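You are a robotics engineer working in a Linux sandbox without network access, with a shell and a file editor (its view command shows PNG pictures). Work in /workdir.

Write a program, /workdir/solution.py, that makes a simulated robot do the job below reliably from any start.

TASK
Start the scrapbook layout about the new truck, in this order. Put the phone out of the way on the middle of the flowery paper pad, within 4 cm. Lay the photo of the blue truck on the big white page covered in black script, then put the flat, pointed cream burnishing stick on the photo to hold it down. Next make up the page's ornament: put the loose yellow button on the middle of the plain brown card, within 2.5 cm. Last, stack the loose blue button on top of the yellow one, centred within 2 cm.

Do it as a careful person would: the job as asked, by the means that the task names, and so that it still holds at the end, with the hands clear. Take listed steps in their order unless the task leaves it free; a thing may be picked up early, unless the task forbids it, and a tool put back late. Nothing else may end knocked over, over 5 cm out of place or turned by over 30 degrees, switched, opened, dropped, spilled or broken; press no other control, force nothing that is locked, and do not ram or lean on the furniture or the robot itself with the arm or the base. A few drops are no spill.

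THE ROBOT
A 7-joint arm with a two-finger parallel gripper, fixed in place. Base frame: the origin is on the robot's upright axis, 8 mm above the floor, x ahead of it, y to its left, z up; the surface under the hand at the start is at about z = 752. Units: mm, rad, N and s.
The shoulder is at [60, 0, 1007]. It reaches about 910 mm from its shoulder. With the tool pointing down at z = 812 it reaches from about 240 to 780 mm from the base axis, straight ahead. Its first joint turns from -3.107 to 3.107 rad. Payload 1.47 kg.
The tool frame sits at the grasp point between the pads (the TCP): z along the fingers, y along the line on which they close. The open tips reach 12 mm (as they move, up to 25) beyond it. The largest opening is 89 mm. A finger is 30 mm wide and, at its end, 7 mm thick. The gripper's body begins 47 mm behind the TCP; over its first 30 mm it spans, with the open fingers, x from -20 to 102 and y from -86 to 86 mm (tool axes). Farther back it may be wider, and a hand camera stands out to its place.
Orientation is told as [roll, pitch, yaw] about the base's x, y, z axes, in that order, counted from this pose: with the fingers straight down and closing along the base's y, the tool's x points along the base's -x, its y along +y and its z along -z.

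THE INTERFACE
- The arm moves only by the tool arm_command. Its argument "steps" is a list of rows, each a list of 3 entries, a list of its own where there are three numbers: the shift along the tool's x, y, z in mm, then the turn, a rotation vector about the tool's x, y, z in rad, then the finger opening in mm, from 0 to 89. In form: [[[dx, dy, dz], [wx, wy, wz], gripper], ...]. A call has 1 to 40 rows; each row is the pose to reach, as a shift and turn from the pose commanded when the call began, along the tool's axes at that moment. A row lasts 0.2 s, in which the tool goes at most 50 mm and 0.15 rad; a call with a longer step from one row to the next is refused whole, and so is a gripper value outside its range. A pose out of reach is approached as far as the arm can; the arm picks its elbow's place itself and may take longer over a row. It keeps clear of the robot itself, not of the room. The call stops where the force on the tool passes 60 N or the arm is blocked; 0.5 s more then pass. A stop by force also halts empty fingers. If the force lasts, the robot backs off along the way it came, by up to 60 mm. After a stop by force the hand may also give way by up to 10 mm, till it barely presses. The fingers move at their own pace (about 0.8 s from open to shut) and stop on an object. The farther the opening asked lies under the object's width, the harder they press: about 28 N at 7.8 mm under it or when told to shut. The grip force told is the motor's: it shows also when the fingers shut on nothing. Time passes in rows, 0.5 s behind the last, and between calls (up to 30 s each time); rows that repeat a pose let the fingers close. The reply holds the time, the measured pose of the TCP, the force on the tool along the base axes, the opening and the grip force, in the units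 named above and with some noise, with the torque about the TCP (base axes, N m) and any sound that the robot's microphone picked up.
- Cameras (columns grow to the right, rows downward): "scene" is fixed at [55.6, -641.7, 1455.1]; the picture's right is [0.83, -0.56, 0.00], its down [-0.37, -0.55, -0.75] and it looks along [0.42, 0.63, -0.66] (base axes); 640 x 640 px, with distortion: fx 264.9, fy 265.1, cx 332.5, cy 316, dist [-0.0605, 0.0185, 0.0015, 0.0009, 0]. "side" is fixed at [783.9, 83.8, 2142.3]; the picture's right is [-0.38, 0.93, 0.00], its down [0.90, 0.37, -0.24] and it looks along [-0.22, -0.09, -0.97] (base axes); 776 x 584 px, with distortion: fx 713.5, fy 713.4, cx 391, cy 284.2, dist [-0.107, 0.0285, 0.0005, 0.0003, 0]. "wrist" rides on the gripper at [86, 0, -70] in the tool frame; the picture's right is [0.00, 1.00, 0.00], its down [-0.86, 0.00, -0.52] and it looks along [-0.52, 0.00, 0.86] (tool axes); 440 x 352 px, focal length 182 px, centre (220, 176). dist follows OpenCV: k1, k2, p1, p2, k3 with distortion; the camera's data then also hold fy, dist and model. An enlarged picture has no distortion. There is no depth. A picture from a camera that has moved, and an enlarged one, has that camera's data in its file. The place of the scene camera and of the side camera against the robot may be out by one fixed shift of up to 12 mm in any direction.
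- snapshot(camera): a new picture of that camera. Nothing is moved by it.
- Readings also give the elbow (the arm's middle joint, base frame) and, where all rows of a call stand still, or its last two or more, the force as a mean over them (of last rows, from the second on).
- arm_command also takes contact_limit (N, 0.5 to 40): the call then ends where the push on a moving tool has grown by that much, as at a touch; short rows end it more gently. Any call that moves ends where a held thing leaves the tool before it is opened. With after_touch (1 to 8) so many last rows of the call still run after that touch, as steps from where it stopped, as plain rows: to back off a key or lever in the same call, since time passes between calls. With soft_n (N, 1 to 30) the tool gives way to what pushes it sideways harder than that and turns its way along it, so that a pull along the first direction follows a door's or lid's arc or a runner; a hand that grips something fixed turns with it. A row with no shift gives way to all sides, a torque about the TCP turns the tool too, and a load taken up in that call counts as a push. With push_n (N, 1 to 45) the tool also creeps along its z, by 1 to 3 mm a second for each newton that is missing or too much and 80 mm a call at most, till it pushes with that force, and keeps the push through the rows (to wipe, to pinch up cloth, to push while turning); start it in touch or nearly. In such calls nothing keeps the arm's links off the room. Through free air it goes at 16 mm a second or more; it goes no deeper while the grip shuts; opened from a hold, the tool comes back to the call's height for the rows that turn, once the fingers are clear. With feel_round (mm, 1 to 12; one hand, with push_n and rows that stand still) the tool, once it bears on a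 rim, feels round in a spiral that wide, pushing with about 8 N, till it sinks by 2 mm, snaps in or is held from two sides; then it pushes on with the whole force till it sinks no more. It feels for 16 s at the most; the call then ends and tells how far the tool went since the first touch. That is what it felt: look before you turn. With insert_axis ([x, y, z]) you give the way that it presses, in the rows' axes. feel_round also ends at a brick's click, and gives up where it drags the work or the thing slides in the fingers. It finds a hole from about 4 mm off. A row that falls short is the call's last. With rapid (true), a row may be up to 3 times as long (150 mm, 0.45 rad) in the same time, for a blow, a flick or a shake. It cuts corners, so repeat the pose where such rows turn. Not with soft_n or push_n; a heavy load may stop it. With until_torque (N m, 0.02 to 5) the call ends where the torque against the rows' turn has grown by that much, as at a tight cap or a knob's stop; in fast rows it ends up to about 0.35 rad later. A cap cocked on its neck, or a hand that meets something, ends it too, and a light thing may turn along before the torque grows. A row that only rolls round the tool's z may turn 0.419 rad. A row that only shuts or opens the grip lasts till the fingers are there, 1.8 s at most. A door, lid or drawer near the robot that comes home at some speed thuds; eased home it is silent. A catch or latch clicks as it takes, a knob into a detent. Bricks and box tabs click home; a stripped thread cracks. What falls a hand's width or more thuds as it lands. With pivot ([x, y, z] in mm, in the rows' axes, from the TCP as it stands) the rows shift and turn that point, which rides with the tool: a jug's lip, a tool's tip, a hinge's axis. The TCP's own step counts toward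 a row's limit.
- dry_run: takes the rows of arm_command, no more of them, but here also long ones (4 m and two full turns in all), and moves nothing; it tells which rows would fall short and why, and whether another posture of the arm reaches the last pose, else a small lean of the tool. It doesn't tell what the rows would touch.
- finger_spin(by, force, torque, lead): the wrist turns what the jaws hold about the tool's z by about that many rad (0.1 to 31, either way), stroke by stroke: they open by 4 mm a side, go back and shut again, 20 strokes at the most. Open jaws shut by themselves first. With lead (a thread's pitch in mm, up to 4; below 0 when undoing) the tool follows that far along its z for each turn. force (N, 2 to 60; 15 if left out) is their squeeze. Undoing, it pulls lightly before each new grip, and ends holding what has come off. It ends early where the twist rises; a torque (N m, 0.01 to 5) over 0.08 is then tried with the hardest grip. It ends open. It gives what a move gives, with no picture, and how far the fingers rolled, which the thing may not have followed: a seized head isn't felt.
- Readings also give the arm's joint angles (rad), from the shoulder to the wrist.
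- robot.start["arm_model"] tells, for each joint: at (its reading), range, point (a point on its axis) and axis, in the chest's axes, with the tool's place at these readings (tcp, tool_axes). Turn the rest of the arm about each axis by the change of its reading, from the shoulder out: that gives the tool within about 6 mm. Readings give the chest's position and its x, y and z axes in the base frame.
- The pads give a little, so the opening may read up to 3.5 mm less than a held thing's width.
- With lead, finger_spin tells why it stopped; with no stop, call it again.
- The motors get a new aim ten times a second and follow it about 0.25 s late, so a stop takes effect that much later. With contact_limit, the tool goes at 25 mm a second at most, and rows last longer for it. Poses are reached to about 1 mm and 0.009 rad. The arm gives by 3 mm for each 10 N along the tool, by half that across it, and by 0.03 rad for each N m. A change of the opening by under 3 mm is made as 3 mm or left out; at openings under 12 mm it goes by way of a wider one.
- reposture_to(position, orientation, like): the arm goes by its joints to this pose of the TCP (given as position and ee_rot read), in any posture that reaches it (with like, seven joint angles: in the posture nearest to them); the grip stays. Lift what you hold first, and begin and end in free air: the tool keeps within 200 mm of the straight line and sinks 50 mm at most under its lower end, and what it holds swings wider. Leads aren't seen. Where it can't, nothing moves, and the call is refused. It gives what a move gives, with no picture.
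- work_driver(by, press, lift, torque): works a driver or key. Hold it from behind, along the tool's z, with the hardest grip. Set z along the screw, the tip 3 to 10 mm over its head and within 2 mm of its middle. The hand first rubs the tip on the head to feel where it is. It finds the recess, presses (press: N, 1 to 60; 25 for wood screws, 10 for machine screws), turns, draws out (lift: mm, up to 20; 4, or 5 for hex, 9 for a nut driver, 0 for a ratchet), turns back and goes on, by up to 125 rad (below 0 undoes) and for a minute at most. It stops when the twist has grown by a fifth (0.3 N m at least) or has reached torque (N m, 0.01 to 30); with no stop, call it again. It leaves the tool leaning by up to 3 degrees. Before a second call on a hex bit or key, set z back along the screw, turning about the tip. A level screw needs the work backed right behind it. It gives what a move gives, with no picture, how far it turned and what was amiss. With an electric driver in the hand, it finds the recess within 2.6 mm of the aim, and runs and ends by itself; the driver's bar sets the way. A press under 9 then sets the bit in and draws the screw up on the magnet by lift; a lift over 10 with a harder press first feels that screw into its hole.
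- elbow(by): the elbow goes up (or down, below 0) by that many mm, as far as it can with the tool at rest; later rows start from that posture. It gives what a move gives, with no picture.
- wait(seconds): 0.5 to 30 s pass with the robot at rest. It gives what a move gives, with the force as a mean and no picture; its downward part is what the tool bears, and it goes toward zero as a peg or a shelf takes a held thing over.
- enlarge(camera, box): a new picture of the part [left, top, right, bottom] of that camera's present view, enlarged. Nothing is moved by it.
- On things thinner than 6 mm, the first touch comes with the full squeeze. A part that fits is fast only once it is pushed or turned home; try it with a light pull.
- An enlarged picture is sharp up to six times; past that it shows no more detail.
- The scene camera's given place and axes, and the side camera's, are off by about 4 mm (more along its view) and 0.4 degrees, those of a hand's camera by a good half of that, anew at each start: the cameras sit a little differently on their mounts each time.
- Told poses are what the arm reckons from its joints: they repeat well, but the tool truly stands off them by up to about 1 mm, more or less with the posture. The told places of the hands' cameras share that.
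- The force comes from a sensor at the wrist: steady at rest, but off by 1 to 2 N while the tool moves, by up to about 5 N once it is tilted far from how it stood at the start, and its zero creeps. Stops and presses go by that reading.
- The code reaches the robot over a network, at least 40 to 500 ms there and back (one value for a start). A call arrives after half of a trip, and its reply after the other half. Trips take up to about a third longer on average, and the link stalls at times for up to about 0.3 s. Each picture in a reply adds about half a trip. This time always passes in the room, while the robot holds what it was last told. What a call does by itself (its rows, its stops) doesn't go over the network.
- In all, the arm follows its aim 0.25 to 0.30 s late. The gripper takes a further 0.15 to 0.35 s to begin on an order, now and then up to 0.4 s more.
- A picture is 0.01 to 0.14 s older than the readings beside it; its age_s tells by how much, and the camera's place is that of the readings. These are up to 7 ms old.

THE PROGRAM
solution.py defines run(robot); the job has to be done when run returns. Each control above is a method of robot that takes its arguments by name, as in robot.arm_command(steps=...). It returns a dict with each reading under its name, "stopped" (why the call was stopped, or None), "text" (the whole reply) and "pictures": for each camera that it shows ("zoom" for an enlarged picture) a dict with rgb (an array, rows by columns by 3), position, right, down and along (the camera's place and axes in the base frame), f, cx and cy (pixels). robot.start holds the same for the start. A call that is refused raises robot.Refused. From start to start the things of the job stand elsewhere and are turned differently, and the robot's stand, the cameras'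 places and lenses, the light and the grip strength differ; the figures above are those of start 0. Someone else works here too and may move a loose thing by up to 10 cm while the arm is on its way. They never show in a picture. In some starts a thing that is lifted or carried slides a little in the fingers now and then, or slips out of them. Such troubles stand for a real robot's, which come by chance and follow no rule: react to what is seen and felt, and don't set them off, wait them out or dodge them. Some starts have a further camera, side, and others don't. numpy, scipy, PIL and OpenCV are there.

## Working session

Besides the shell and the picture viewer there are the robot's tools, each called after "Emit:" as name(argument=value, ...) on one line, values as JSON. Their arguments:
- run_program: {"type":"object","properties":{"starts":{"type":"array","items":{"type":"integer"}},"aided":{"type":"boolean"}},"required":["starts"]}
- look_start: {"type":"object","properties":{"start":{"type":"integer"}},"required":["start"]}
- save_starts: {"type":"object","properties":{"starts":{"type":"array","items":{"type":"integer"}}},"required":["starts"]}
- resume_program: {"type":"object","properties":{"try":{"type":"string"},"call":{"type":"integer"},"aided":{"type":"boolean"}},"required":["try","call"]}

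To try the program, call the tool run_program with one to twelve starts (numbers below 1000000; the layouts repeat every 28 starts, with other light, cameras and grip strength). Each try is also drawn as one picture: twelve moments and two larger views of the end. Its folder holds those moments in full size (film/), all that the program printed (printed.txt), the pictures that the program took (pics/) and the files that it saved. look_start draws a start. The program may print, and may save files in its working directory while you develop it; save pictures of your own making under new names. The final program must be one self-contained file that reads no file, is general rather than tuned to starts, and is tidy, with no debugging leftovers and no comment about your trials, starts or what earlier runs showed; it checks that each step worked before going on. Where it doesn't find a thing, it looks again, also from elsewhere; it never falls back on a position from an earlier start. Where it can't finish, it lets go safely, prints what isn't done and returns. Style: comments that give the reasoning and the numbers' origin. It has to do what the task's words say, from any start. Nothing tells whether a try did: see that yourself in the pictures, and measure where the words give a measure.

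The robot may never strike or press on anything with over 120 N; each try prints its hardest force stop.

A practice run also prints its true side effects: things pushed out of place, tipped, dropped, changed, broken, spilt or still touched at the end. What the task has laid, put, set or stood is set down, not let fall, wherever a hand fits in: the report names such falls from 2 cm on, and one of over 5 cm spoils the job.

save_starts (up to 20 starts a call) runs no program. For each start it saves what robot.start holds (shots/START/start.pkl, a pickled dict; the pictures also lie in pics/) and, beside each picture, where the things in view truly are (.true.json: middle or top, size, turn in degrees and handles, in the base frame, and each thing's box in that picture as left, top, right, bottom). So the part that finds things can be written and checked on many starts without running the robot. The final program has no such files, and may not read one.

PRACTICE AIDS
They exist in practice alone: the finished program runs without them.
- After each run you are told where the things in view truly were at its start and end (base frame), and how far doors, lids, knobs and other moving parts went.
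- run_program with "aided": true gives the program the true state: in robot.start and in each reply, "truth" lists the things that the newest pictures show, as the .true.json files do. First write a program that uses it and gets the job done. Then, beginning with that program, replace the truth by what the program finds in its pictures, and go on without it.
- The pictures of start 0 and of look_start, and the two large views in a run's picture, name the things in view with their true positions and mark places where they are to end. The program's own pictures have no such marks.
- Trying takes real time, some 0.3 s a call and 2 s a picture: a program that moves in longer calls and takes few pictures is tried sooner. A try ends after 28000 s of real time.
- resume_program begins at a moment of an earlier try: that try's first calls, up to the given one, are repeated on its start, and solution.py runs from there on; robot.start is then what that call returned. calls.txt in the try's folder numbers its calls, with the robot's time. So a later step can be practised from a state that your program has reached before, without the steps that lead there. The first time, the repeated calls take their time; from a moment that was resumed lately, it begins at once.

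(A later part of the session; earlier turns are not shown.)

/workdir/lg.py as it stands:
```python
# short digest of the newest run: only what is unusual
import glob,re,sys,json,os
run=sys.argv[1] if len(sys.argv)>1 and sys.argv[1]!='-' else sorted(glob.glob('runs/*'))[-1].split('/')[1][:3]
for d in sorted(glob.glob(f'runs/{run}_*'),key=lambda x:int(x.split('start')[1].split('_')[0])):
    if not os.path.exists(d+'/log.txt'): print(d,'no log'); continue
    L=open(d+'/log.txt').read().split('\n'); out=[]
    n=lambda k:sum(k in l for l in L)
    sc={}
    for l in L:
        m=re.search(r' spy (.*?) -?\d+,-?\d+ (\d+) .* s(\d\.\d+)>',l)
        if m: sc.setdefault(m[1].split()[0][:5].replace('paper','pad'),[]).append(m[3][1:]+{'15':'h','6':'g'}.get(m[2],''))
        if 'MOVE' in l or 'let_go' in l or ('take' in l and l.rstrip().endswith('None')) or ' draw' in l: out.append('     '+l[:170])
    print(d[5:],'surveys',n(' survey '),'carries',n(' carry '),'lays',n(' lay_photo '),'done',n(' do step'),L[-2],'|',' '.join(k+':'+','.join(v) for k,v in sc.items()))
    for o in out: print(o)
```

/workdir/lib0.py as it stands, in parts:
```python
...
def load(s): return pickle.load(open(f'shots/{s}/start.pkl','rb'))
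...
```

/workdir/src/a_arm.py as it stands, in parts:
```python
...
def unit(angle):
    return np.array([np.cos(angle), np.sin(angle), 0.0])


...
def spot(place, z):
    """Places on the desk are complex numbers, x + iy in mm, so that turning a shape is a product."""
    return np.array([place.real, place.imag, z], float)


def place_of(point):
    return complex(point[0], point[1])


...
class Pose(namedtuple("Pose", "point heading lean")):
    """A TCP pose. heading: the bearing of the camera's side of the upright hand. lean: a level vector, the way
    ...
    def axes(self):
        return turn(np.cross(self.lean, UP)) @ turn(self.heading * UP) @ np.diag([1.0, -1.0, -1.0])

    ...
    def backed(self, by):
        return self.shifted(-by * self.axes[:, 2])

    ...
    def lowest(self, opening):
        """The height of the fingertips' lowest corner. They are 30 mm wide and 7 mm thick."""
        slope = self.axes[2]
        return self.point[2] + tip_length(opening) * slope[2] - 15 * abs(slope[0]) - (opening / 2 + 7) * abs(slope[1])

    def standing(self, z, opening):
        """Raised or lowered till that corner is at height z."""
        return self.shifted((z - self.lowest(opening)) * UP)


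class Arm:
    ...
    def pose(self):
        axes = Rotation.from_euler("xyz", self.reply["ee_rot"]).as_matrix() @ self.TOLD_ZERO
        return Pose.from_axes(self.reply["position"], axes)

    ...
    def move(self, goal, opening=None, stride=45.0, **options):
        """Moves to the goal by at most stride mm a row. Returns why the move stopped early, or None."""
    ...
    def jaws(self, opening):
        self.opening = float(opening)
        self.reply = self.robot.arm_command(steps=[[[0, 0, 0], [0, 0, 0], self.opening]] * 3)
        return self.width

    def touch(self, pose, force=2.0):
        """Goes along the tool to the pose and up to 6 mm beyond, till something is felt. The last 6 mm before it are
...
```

Emit:
resume_program(try="012_start23", call=104, aided=true)

```text
start 23: the program ran to its end; ended at 245 s after 22 calls; force stops 0; side effects: none; picture: runs/015_start23/film.png
truly, at the start (base frame, mm): phone middle [477.0, -271.0, 760.0], turned -51.0 degrees; paper pad middle [722.0, 262.0, 758.0], turned 176.0 degrees; truck photo middle [402.0, 77.0, 766.0], its own corners [[326.0, 127.0, 765.0], [326.0, 26.0, 765.0], [479.0, 26.0, 765.0], [478.0, 128.0, 765.0]], 100% lying open; script scrapbook page middle [438.0, -164.0, 755.0], its own corners [[281.0, -16.0, 755.0], [290.0, -321.0, 755.0], [595.0, -311.0, 755.0], [585.0, -7.0, 755.0]], 100% lying open; paper burnisher middle [209.0, 276.0, 757.0], turned 90.0 degrees; button middle [793.0, 63.0, 756.0], turned 42.0 degrees; kraft card middle [297.0, 284.0, 755.0], its own corners [[244.0, 318.0, 755.0], [249.0, 242.0, 755.0], [351.0, 250.0, 755.0], [345.0, 326.0, 755.0]], 100% lying open; button middle [533.0, 125.0, 756.0], turned -39.0 degrees; pink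 dotted paper middle [461.0, 257.0, 755.0], its own corners [[375.0, 323.0, 755.0], [395.0, 172.0, 755.0], [546.0, 192.0, 755.0], [527.0, 343.0, 755.0]], 100% lying open; green sprig paper middle [467.0, 266.0, 755.0], its own corners [[387.0, 338.0, 755.0], [394.0, 186.0, 755.0], [546.0, 193.0, 755.0], [540.0, 345.0, 755.0]], 100% lying open; yellow check paper middle [472.0, 274.0, 755.0], its own corners [[400.0, 353.0, 755.0], [393.0, 201.0, 755.0], [545.0, 194.0, 755.0], [552.0, 346.0, 755.0]], 100% lying open; road trip stamp middle [243.0, 459.0, 767.0], turned -82.0 degrees; embossing crank middle [483.0, 448.0, 878.0], turned to 0.0 degrees (shut 0.0, open 1440.0); love it stamp middle [241.0, 521.0, 767.0], turned -88.0 degrees; embossing folder's lid middle [374.0, 551.0, 792.0], turned to -0.0 degrees (shut 0.0, open 110.0); embossing folder middle [378.0, 551.0, 787.0], slid to 0.0 (shut 0.0, open 200.0)
truly, at the end (base frame, mm): phone middle [722.0, 261.0, 767.0], turned -68.0 degrees; paper pad middle [722.0, 262.0, 758.0], turned 176.0 degrees; truck photo middle [441.0, -164.0, 755.0], its own corners [[364.0, -115.0, 755.0], [366.0, -217.0, 755.0], [519.0, -214.0, 755.0], [517.0, -112.0, 755.0]], 100% lying open; script scrapbook page middle [438.0, -164.0, 755.0], its own corners [[281.0, -16.0, 755.0], [291.0, -321.0, 755.0], [596.0, -311.0, 755.0], [586.0, -6.0, 755.0]], 100% lying open; paper burnisher middle [443.0, -164.0, 758.0], turned -21.0 degrees; button middle [288.0, 290.0, 757.0], turned 94.0 degrees; kraft card middle [290.0, 293.0, 755.0], its own corners [[237.0, 329.0, 755.0], [240.0, 253.0, 755.0], [342.0, 257.0, 755.0], [339.0, 333.0, 755.0]], 100% lying open; button middle [533.0, 125.0, 756.0], turned -39.0 degrees; pink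 dotted paper middle [461.0, 257.0, 755.0], its own corners [[375.0, 323.0, 755.0], [395.0, 172.0, 755.0], [546.0, 192.0, 755.0], [527.0, 343.0, 755.0]], 100% lying open; green sprig paper middle [467.0, 266.0, 755.0], its own corners [[387.0, 338.0, 755.0], [394.0, 186.0, 755.0], [546.0, 193.0, 755.0], [540.0, 345.0, 755.0]], 100% lying open; yellow check paper middle [472.0, 274.0, 755.0], its own corners [[400.0, 353.0, 755.0], [393.0, 201.0, 755.0], [545.0, 194.0, 755.0], [552.0, 346.0, 755.0]], 100% lying open; road trip stamp middle [243.0, 459.0, 767.0], turned -82.0 degrees; eraser middle [402.0, 77.0, 760.0], turned 1.0 degrees; love it stamp middle [241.0, 521.0, 767.0], turned -88.0 degrees; embossing crank middle [483.0, 448.0, 878.0], turned to 0.0 degrees (shut 0.0, open 1440.0); embossing folder's lid middle [374.0, 551.0, 792.0], turned to -0.0 degrees (shut 0.0, open 110.0)
truly, parts that move: embossing crank turns from 0 (shut) to 1440 (open) degrees: 0 at the start, 0 to 0 on the way, 0 at the end; embossing folder's lid turns from 0 (shut) to 110 (open) degrees: -0 at the start, -0 to -0 on the way, -0 at the end; embossing folder slides from 0 (shut) to 200 (open) mm: 0 at the start, 0 to 0 on the way, 0 at the end
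start 212.3 w 22.1 g 28.2 fz 0.6 z 780.8 ('rel', [3.5, -0.3, 24.0], 757.0, 2)
open 213.9 w 32.5 g 0.0 fz -0.1 z 780.9 ('rel', [3.8, 6.0, 24.1], 757.0, 2)
w 215.5 w 28.3 g 0.0 fz -0.3 z 781.0 ('rel', [3.9, 3.8, 24.3], 757.0, 3)
w 216.7 w 25.5 g 0.0 fz -0.1 z 781.0 ('rel', [4.0, 2.4, 24.3], 757.0, 2)
w 222.7 w 21.6 g 0.2 fz 0.1 z 781.1 ('rel', [3.5, 0.2, 24.3], 757.0, 3)
w 224.8 w 20.3 g 0.1 fz 1.1 z 782.9 ('rel', [3.4, -6.2, 26.1], 757.0, 4)
w 226.4 w 16.4 g 0.6 fz 2.2 z 782.9 ('rel', [3.5, -3.7, 26.1], 757.0, 2)
open 228.1 w 31.7 g 0.0 fz 0.3 z 782.5 ('rel', [3.0, -11.3, 26.7], 756.0, 2)
w 229.4 w 27.6 g 0.2 fz 0.5 z 782.8 ('rel', [3.4, -9.1, 26.0], 757.0, 3)
w 230.6 w 24.7 g 0.0 fz 0.2 z 782.9 ('rel', [3.3, -7.6, 26.1], 757.0, 2)
w 231.9 w 21.6 g 0.1 fz 2.2 z 782.8 ('rel', [3.2, -6.8, 26.0], 757.0, 4)
w 233.1 w 18.7 g 0.0 fz 0.3 z 782.7 ('rel', [3.5, -4.6, 25.9], 757.0, 2)
w 234.3 w 16.1 g 0.3 fz 2.2 z 782.6 ('rel', [3.8, -3.6, 25.8], 757.0, 4)
open 235.9 w 32.0 g 0.1 fz -0.1 z 782.6 ('rel', [3.7, -11.4, 25.9], 757.0, 1)
w 237.1 w 28.1 g 0.2 fz 1.7 z 782.7 ('rel', [3.4, -10.1, 26.0], 757.0, 4)
w 238.3 w 25.2 g 0.4 fz 1.0 z 783.1 ('rel', [3.3, -8.8, 27.3], 756.0, 1)
w 239.6 w 22.1 g 0.3 fz 2.5 z 783.0 ('rel', [2.7, -7.0, 27.2], 756.0, 2)
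w 240.8 w 19.2 g 0.6 fz 2.5 z 782.9 ('rel', [3.5, -6.0, 27.1], 756.0, 1)
w 242.0 w 16.4 g 0.3 fz 2.8 z 782.8 ('rel', [3.2, -4.5, 27.0], 756.0, 1)
open 243.8 w 31.7 g 0.0 fz 0.4 z 782.5 ('rel', [3.5, -11.3, 25.8], 757.0, 3)
up 245.0 w 31.7 g 0.1 fz -0.2 z 792.2 ('rel', [2.9, -11.3, 35.4], 757.0, 0)
```

```bash
cd /workdir && python - <<'E'
import pickle,glob
s=pickle.load(open(glob.glob('shots/23/start.pkl')[0],'rb'))
d={k:s[k] for k in ('arm_model','chest axes','chest position')}
import numpy as np
def conv(x):
    if isinstance(x,dict): return {k:conv(v) for k,v in x.items()}
    return np.array(x).tolist()
open('exp_arm.py','w').write('''
class _R:
    def __init__(s, r): s._r=r; s.start=dict(%r, **r.start)
    def __getattr__(s,n): return getattr(s._r,n)
def truth(arm, name, near):
    return min((t for t in arm.reply["truth"] if t["name"]==name), key=lambda t: abs(place_of(t["centre"])-near))
def rel(arm, t):
    p=arm.pose; return np.round(p.axes.T@(np.array(t["centre"])-p.point),1).tolist()
''' % conv(d))
E
cat src/a_arm.py exp_arm.py > solution.py; cat >> solution.py <<'E'
def run(robot):
    arm=Arm(_R(robot))
    for name,near in (("blue",532+125j),("yellow",301+270j)):
      for clear,heading,shut in ((0.6,0.3,0),(1.0,0.3,0),(0,0.3,0),(-0.8,0.3,0),(0.6,0.8,0),(0,0.8,0),(0.6,0.8,20)):
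        if clear==0.6 and heading==0.3:
            arm.move(Pose(spot(near,900),heading,np.zeros(3)),34); arm.move(Pose(spot(near,830),heading,np.zeros(3)),34)
        b=truth(arm,"button",near); near=place_of(b["centre"])
        p=Pose(spot(near,0),heading,np.zeros(3)).standing(754.5,34)
        arm.move(p.backed(12),34,stride=10); arm.touch(p)
        floor=arm.pose.lowest(34)
        arm.move(arm.pose.standing(floor+clear,22),stride=3)
        w=arm.jaws(shut); fz=arm.reply["contact_force"][2]
        hand=arm.pose
        arm.move(hand.backed(12),stride=10); r1=rel(arm,truth(arm,"button",near)); t1=truth(arm,"button",near)["tilt"]
        arm.touch(hand); f2=arm.reply["contact_force"][2]
        arm.jaws(34); r2=rel(arm,truth(arm,"button",near))
        arm.move(arm.pose.backed(10),stride=10); r3=rel(arm,truth(arm,"button",near))
        n=0
        while rel(arm,truth(arm,"button",near))[2]<29 and n<30:
            arm.reply=robot.wait(seconds=2); n+=1
        print(name,clear,heading,shut,"floor %.1f"%floor,"w",w,"fz",fz,"held",r1,t1,"fz",f2,"open",r2,"up",r3,"waited",2*n)
E
```

```text
(no output)
```

Emit:
resume_program(try="012_start23", call=194, aided=true)

```text
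start 23: the program ran to its end; ended at 553 s after 144 calls; force stops 1, the hardest at 60 N; side effects: button yellow tipped; button yellow was dropped, not set down; button was let fall 15 cm into its place; picture: runs/016_start23/film.png
truly, at the start (base frame, mm): phone middle [477.0, -271.0, 760.0], turned -51.0 degrees; paper pad middle [722.0, 262.0, 758.0], turned 176.0 degrees; truck photo middle [402.0, 77.0, 766.0], its own corners [[326.0, 127.0, 765.0], [326.0, 26.0, 765.0], [479.0, 26.0, 765.0], [478.0, 128.0, 765.0]], 100% lying open; script scrapbook page middle [438.0, -164.0, 755.0], its own corners [[281.0, -16.0, 755.0], [290.0, -321.0, 755.0], [595.0, -311.0, 755.0], [585.0, -7.0, 755.0]], 100% lying open; paper burnisher middle [209.0, 276.0, 757.0], turned 90.0 degrees; button middle [793.0, 63.0, 756.0], turned 42.0 degrees; kraft card middle [297.0, 284.0, 755.0], its own corners [[244.0, 318.0, 755.0], [249.0, 242.0, 755.0], [351.0, 250.0, 755.0], [345.0, 326.0, 755.0]], 100% lying open; button middle [533.0, 125.0, 756.0], turned -39.0 degrees; pink dotted paper middle [461.0, 257.0, 755.0], its own corners [[375.0, 323.0, 755.0], [395.0, 172.0, 755.0], [546.0, 192.0, 755.0], [527.0, 343.0, 755.0]], 100% lying open; green sprig paper middle [467.0, 266.0, 755.0], its own corners [[387.0, 338.0, 755.0], [394.0, 186.0, 755.0], [546.0, 193.0, 755.0], [540.0, 345.0, 755.0]], 100% lying open; yellow check paper middle [472.0, 274.0, 755.0], its own corners [[400.0, 353.0, 755.0], [393.0, 201.0, 755.0], [545.0, 194.0, 755.0], [552.0, 346.0, 755.0]], 100% lying open; road trip stamp middle [243.0, 459.0, 767.0], turned -82.0 degrees; embossing crank middle [483.0, 448.0, 878.0], turned to 0.0 degrees (shut 0.0, open 1440.0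); love it stamp middle [241.0, 521.0, 767.0], turned -88.0 degrees; embossing folder's lid middle [374.0, 551.0, 792.0], turned to -0.0 degrees (shut 0.0, open 110.0); embossing folder middle [378.0, 551.0, 787.0], slid to 0.0 (shut 0.0, open 200.0)
truly, at the end (base frame, mm): phone middle [722.0, 261.0, 767.0], turned -68.0 degrees; paper pad middle [722.0, 262.0, 758.0], turned 176.0 degrees; truck photo middle [442.0, -164.0, 755.0], its own corners [[364.0, -115.0, 755.0], [366.0, -216.0, 755.0], [519.0, -214.0, 755.0], [517.0, -112.0, 755.0]], 100% lying open; script scrapbook page middle [439.0, -164.0, 755.0], its own corners [[282.0, -16.0, 755.0], [291.0, -321.0, 755.0], [595.0, -311.0, 755.0], [586.0, -7.0, 755.0]], 100% lying open; paper burnisher middle [443.0, -164.0, 758.0], turned -21.0 degrees; button middle [314.0, 253.0, 757.0], turned 20.0 degrees; kraft card middle [307.0, 266.0, 755.0], its own corners [[258.0, 306.0, 755.0], [254.0, 230.0, 755.0], [356.0, 225.0, 755.0], [360.0, 302.0, 755.0]], 100% lying open; button middle [534.0, 125.0, 756.0], turned -38.0 degrees; pink dotted paper middle [462.0, 257.0, 755.0], its own corners [[375.0, 321.0, 755.0], [397.0, 171.0, 755.0], [548.0, 192.0, 755.0], [526.0, 343.0, 755.0]], 100% lying open; green sprig paper middle [467.0, 265.0, 755.0], its own corners [[387.0, 337.0, 755.0], [395.0, 185.0, 755.0], [547.0, 193.0, 755.0], [539.0, 345.0, 755.0]], 100% lying open; yellow check paper middle [473.0, 273.0, 755.0], its own corners [[399.0, 352.0, 755.0], [394.0, 200.0, 755.0], [546.0, 194.0, 755.0], [552.0, 346.0, 755.0]], 100% lying open; eraser middle [402.0, 77.0, 760.0], turned 1.0 degrees; road trip stamp middle [243.0, 459.0, 767.0], turned -82.0 degrees; embossing crank middle [483.0, 448.0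, 878.0], turned to 0.0 degrees (shut 0.0, open 1440.0); love it stamp middle [241.0, 521.0, 767.0], turned -88.0 degrees; embossing folder's lid middle [374.0, 551.0, 792.0], turned to -0.0 degrees (shut 0.0, open 110.0)
truly, parts that move: embossing crank turns from 0 (shut) to 1440 (open) degrees: 0 at the start, 0 to 0 on the way, 0 at the end; embossing folder's lid turns from 0 (shut) to 110 (open) degrees: -0 at the start, -0 to -0 on the way, -0 at the end; embossing folder slides from 0 (shut) to 200 (open) mm: 0 at the start, 0 to 0 on the way, 0 at the end; paper pad's cover turns from 0 (shut) to 180 (open) degrees: -0 at the start, -0 to -0 on the way, -0 at the end; punch lever turns from 0 (shut) to 12 (open) degrees: -0 at the start, -0 to -0 on the way, -0 at the end
blue 0.6 0.3 0 floor 754.0 w 21.6 fz -0.1 held [0.2, 0.5, 23.4] 0 fz 0.1 open [0.9, 0.1, 23.7] up [1.0, -0.0, 34.0] waited 0
blue 1.0 0.3 0 floor 753.9 w 21.6 fz 0.1 held [-0.2, 0.5, 24.5] 0 fz 0.2 open [-0.5, -0.0, 24.7] up [-0.6, -0.1, 34.4] waited 0
blue 0 0.3 0 floor 753.8 w 21.6 fz 1.2 held [-0.3, -0.5, 23.5] 0 fz 0.3 open [0.1, 0.5, 23.1] up [0.2, 0.7, 33.6] waited 0
blue -0.8 0.3 0 floor 754.0 w 21.6 fz 1.4 held [0.5, 0.2, 22.8] 0 fz 0.5 open [0.3, 0.1, 23.2] up [0.3, 0.2, 32.8] waited 0
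blue 0.6 0.8 0 floor 753.9 w 22.1 fz 0.0 held [-0.3, -0.0, 23.1] 0 fz 0.1 open [-0.4, -0.2, 23.7] up [0.0, -0.1, 33.9] waited 0
blue 0 0.8 0 floor 753.7 w 22.1 fz 1.0 held [-0.2, 0.5, 22.5] 0 fz 0.3 open [-0.7, 0.1, 23.2] up [-0.4, 0.3, 33.2] waited 0
blue 0.6 0.8 20 floor 753.8 w 22.1 fz 0.0 held [-0.1, 0.4, 23.0] 0 fz 0.3 open [0.5, 0.4, 23.5] up [0.2, 0.5, 33.9] waited 0
yellow 0.6 0.3 0 floor 755.0 w 21.6 fz 0.3 held [1.4, 0.3, 24.2] 180 fz 0.8 open [1.0, -0.6, 23.4] up [1.2, -1.0, 33.7] waited 0
yellow 1.0 0.3 0 floor 755.0 w 0.0 fz 0.0 held [-0.6, 1.1, 32.1] 180 fz 0.5 open [-0.9, 10.1, 25.2] up [-0.3, 10.2, 35.2] waited 0
yellow 0 0.3 0 floor 754.9 w 21.6 fz -0.1 held [-1.3, 0.0, 23.9] 180 fz 0.0 open [0.5, -1.4, 22.9] up [0.7, -1.2, 33.6] waited 0
yellow -0.8 0.3 0 floor 755.1 w 21.6 fz 1.6 held [0.4, -0.7, 23.8] 180 fz 0.0 open [0.5, 0.5, 23.3] up [0.8, 0.3, 33.3] waited 0
yellow 0.6 0.8 0 floor 755.2 w 21.6 fz 0.0 held [-0.4, -0.1, 24.4] 180 fz 0.3 open [-0.4, 6.4, 23.4] up [0.3, 7.2, 32.8] waited 0
yellow 0 0.8 0 floor 755.2 w 21.3 fz 1.1 held [-1.6, 0.4, 23.8] 180 fz 0.2 open [-1.4, -1.4, 23.5] up [-1.1, -1.7, 32.9] waited 0
yellow 0.6 0.8 20 floor 755.0 w 21.6 fz 0.2 held [-0.5, 0.5, 24.6] 180 fz 0.8 open [-0.8, 6.5, 23.5] up [0.0, 7.0, 33.3] waited 0
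```

```bash
cd /workdir; grep -v "arm_command$\|enlarge$\|snapshot$\|wait$" runs/016_start23/calls.txt | head; sed -n '192,202p' runs/016_start23/calls.txt; cat exp_arm.py | tail -5 | cut -c1-150
cat src/a_arm.py exp_arm.py > solution.py; cat >> solution.py <<'E'
def run(robot):
    arm=Arm(_R(robot)); near=296+283j
    def show(tag): print(tag, arm.reply["t"], arm.width, arm.reply["contact_force"][2], "low %.1f"%arm.pose.lowest(arm.width), rel(arm,truth(arm,"button",near)), truth(arm,"button",near)["tilt"], arm.reply["stopped"])
    arm.jaws(30); show("open")
    p=arm.pose; tip=p.backed(-25).point
    q=Pose(tip,p.heading,np.zeros(3)).standing(p.lowest(30),30)
    arm.move(q,stride=3); show("level")
    arm.move(q.backed(-4),stride=1.3,contact_limit=2); show("down")
    arm.jaws(38); show("open")
    arm.move(arm.pose.backed(6),stride=3); show("up")
    for clear,heading,lean in ((0.6,0.87,0),(0.7,0.87,0),(0,0.87,0.05),(-0.3,0.87,0.1),(0.5,0.87,0),(0.6,0.87,0)):
        b=truth(arm,"button",near); near=place_of(b["centre"])
        p=Pose(spot(near,0),heading,lean*unit(heading)).backed(23).standing(755,34)
        arm.move(p.backed(12),34,stride=10); arm.touch(p)
        arm.move(arm.pose.standing(arm.pose.lowest(34)+clear,22),stride=3)
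        arm.jaws(0); hand=arm.pose
        arm.move(hand.backed(12),stride=10); show(f"== {clear} {lean} held")
        arm.touch(hand); arm.jaws(28); show("open")
        p=arm.pose; tip=p.backed(-25).point
        q=Pose(tip,p.heading,np.zeros(3)).standing(p.lowest(30),30)
        arm.move(q,stride=3)
        arm.move(q.backed(-4),stride=1.3,contact_limit=2); show("down")
        arm.jaws(38); show("open")
        arm.move(arm.pose.backed(6),stride=3); show("up")
E
```

```text
2 4.9 s reposture_to
121 243.9 s reposture_to
161 301.8 s reposture_to
192 347.3 s arm_command
193 347.4 s enlarge
194 348.4 s arm_command
195 351.2 s arm_command
196 352.4 s arm_command
197 354.2 s arm_command
198 355.2 s arm_command
199 357.6 s arm_command
200 358.4 s arm_command
201 360.2 s arm_command
202 361.2 s arm_command
    def __getattr__(s,n): return getattr(s._r,n)
def truth(arm, name, near):
    return min((t for t in arm.reply["truth"] if t["name"]==name), key=lambda t: abs(place_of(t["centre"])-near))
def rel(arm, t):
    p=arm.pose; return np.round(p.axes.T@(np.array(t["centre"])-p.point),1).tolist()
```

Emit:
resume_program(try="012_start23", call=104, aided=true)

```text
start 23: the program ran to its end; ended at 327 s after 83 calls; force stops 0; side effects: button yellow tipped; picture: runs/017_start23/film.png
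truly, at the start (base frame, mm): phone middle [477.0, -271.0, 760.0], turned -51.0 degrees; paper pad middle [722.0, 262.0, 758.0], turned 176.0 degrees; truck photo middle [402.0, 77.0, 766.0], its own corners [[326.0, 127.0, 765.0], [326.0, 26.0, 765.0], [479.0, 26.0, 765.0], [478.0, 128.0, 765.0]], 100% lying open; script scrapbook page middle [438.0, -164.0, 755.0], its own corners [[281.0, -16.0, 755.0], [290.0, -321.0, 755.0], [595.0, -311.0, 755.0], [585.0, -7.0, 755.0]], 100% lying open; paper burnisher middle [209.0, 276.0, 757.0], turned 90.0 degrees; button middle [793.0, 63.0, 756.0], turned 42.0 degrees; kraft card middle [297.0, 284.0, 755.0], its own corners [[244.0, 318.0, 755.0], [249.0, 242.0, 755.0], [351.0, 250.0, 755.0], [345.0, 326.0, 755.0]], 100% lying open; button middle [533.0, 125.0, 756.0], turned -39.0 degrees; pink dotted paper middle [461.0, 257.0, 755.0], its own corners [[375.0, 323.0, 755.0], [395.0, 172.0, 755.0], [546.0, 192.0, 755.0], [527.0, 343.0, 755.0]], 100% lying open; green sprig paper middle [467.0, 266.0, 755.0], its own corners [[387.0, 338.0, 755.0], [394.0, 186.0, 755.0], [546.0, 193.0, 755.0], [540.0, 345.0, 755.0]], 100% lying open; yellow check paper middle [472.0, 274.0, 755.0], its own corners [[400.0, 353.0, 755.0], [393.0, 201.0, 755.0], [545.0, 194.0, 755.0], [552.0, 346.0, 755.0]], 100% lying open; road trip stamp middle [243.0, 459.0, 767.0], turned -82.0 degrees; embossing crank middle [483.0, 448.0, 878.0], turned to 0.0 degrees (shut 0.0, open 1440.0); love it stamp middle [241.0, 521.0, 767.0], turned -88.0 degrees; embossing folder's lid middle [374.0, 551.0, 792.0], turned to -0.0 degrees (shut 0.0, open 110.0); embossing folder middle [378.0, 551.0, 787.0], slid to 0.0 (shut 0.0, open 200.0)
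truly, at the end (base frame, mm): phone middle [722.0, 261.0, 767.0], turned -68.0 degrees; paper pad middle [722.0, 262.0, 758.0], turned 176.0 degrees; truck photo middle [441.0, -164.0, 755.0], its own corners [[364.0, -115.0, 755.0], [366.0, -217.0, 755.0], [519.0, -214.0, 755.0], [517.0, -112.0, 755.0]], 100% lying open; script scrapbook page middle [438.0, -164.0, 755.0], its own corners [[281.0, -16.0, 755.0], [291.0, -321.0, 755.0], [596.0, -311.0, 755.0], [586.0, -6.0, 755.0]], 100% lying open; paper burnisher middle [443.0, -164.0, 758.0], turned -21.0 degrees; button middle [295.0, 288.0, 757.0], turned 18.0 degrees; kraft card middle [300.0, 279.0, 755.0], its own corners [[251.0, 319.0, 755.0], [248.0, 243.0, 755.0], [349.0, 239.0, 755.0], [353.0, 315.0, 755.0]], 100% lying open; button middle [533.0, 125.0, 756.0], turned -39.0 degrees; road trip stamp middle [243.0, 459.0, 767.0], turned -82.0 degrees; pink dotted paper middle [461.0, 257.0, 755.0], its own corners [[375.0, 323.0, 755.0], [395.0, 172.0, 755.0], [546.0, 192.0, 755.0], [527.0, 343.0, 755.0]], 100% lying open; green sprig paper middle [467.0, 266.0, 755.0], its own corners [[387.0, 338.0, 755.0], [394.0, 186.0, 755.0], [546.0, 193.0, 755.0], [540.0, 345.0, 755.0]], 100% lying open; yellow check paper middle [472.0, 274.0, 755.0], its own corners [[400.0, 353.0, 755.0], [393.0, 201.0, 755.0], [545.0, 194.0, 755.0], [552.0, 346.0, 755.0]], 100% lying open; love it stamp middle [241.0, 521.0, 767.0], turned -88.0 degrees; eraser middle [402.0, 77.0, 760.0], turned 1.0 degrees; embossing crank middle [483.0, 448.0, 878.0], turned to 0.0 degrees (shut 0.0, open 1440.0); embossing folder's lid middle [374.0, 551.0, 792.0], turned to -0.0 degrees (shut 0.0, open 110.0)
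truly, parts that move: embossing crank turns from 0 (shut) to 1440 (open) degrees: 0 at the start, 0 to 0 on the way, 0 at the end; embossing folder's lid turns from 0 (shut) to 110 (open) degrees: -0 at the start, -0 to -0 on the way, -0 at the end; embossing folder slides from 0 (shut) to 200 (open) mm: 0 at the start, 0 to 0 on the way, 0 at the end
uch as was asked; the commanded pose now lies on the row's line, as far along as the tool got
open 235.3 38.0 -0.3 low 756.0 [-0.2, 8.3, 23.4] 179 None
up 236.5 38.0 -0.3 low 762.0 [0.5, 7.5, 29.3] 179 None
== 0.7 0 held 245.1 21.6 -0.1 low 767.9 [-0.1, 0.4, 24.1] 180 None
open 250.4 28.1 0.1 low 755.6 [-0.2, 3.3, 23.6] 180 None
down 252.2 28.1 0.0 low 755.2 [-0.4, 3.2, 23.2] 180 stopped in row 3: the force on the tool changed by as much as was asked; the commanded pose now lies on the row's line, as far along as the tool got
open 253.9 38.0 -0.4 low 755.9 [0.1, 3.3, 23.2] 180 None
up 255.1 38.0 -0.3 low 761.7 [0.2, 3.4, 29.0] 180 None
== 0 0.05 held 263.1 0.0 -0.1 low 768.3 [-1.0, -14.8, 36.5] 180 None
open 268.3 28.1 0.9 low 756.7 [-1.3, -30.5, 25.4] 177 None
down 270.3 28.1 1.2 low 757.1 [-1.7, -30.1, 24.3] 169 stopped in row 3: the force on the tool changed by as much as was asked; the commanded pose now lies on the row's line, as far along as the tool got
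open 271.9 38.0 -0.2 low 757.8 [-1.4, -34.3, 25.3] 180 None
up 273.1 38.0 -0.1 low 763.8 [-1.2, -34.4, 31.3] 180 None
== -0.3 0.1 held 281.8 21.6 -0.1 low 765.8 [0.6, -0.0, 24.6] 180 None
open 286.7 28.1 -0.1 low 755.1 [0.6, -0.5, 24.7] 180 None
down 288.9 28.1 0.4 low 755.1 [0.3, -0.5, 23.2] 180 stopped in row 3: the force on the tool changed by as much as was asked; the commanded pose now lies on the row's line, as far along as the tool got
open 290.5 38.0 -0.1 low 755.8 [0.3, -0.5, 23.2] 180 None
up 291.7 38.0 -0.1 low 761.8 [0.4, -0.6, 29.2] 180 None
== 0.5 0 held 299.9 22.1 0.0 low 767.2 [0.8, -0.2, 24.5] 180 None
open 303.6 28.1 0.1 low 758.8 [0.1, -2.9, 26.9] 180 None
down 306.4 28.1 0.4 low 754.9 [-0.2, -3.1, 23.0] 180 stopped in row 5: the force on the tool changed by as much as was asked; the commanded pose now lies on the row's line, as far along as the tool got
open 308.2 38.0 -0.1 low 755.6 [-0.3, -3.1, 23.0] 180 None
up 309.4 38.0 0.0 low 761.5 [-0.2, -3.1, 28.9] 180 None
== 0.6 0 held 317.7 0.0 -0.1 low 768.5 [0.5, 3.6, 36.0] 180 stopped in row 2: the held thing left the tool; the commanded pose is now the measured one
open 322.6 28.1 1.6 low 757.3 [0.0, 10.9, 26.5] 180 None
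down 324.6 28.1 1.1 low 757.7 [-0.5, 10.6, 26.7] 179 stopped in row 3: the force on the tool changed by as much as was asked; the commanded pose now lies on the row's line, as far along as the tool got
open 326.2 38.0 -0.1 low 758.3 [-0.1, 14.2, 25.6] 180 None
up 327.4 38.0 0.0 low 763.9 [0.0, 13.8, 31.2] 180 None
```

```bash
cd /workdir && head -12 runs/017_start23/printed.txt | cut -c1-90
```

```text
open 213.9 30.4 -0.1 low 755.3 [3.9, 4.6, 24.1] 2 None
level 214.7 30.4 0.3 low 755.2 [4.7, 8.7, 15.1] 121 None
down 215.9 30.4 0.0 low 755.2 [4.8, 8.1, 15.1] 123 stopped in row 3: the force on the tool
open 217.5 38.5 -0.2 low 755.8 [5.5, 7.4, 23.1] 178 None
up 218.8 38.5 -0.4 low 761.3 [5.5, 7.6, 28.6] 178 None
== 0.6 0 held 226.8 21.6 -0.1 low 767.8 [0.4, 0.0, 24.0] 180 None
open 231.8 28.1 -0.3 low 755.5 [-0.5, 3.2, 23.5] 174 None
down 233.7 28.1 -0.2 low 755.4 [-0.5, 3.3, 23.4] 174 stopped in row 3: the force on the to
open 235.3 38.0 -0.3 low 756.0 [-0.2, 8.3, 23.4] 179 None
up 236.5 38.0 -0.3 low 762.0 [0.5, 7.5, 29.3] 179 None
== 0.7 0 held 245.1 21.6 -0.1 low 767.9 [-0.1, 0.4, 24.1] 180 None
open 250.4 28.1 0.1 low 755.6 [-0.2, 3.3, 23.6] 180 None
```

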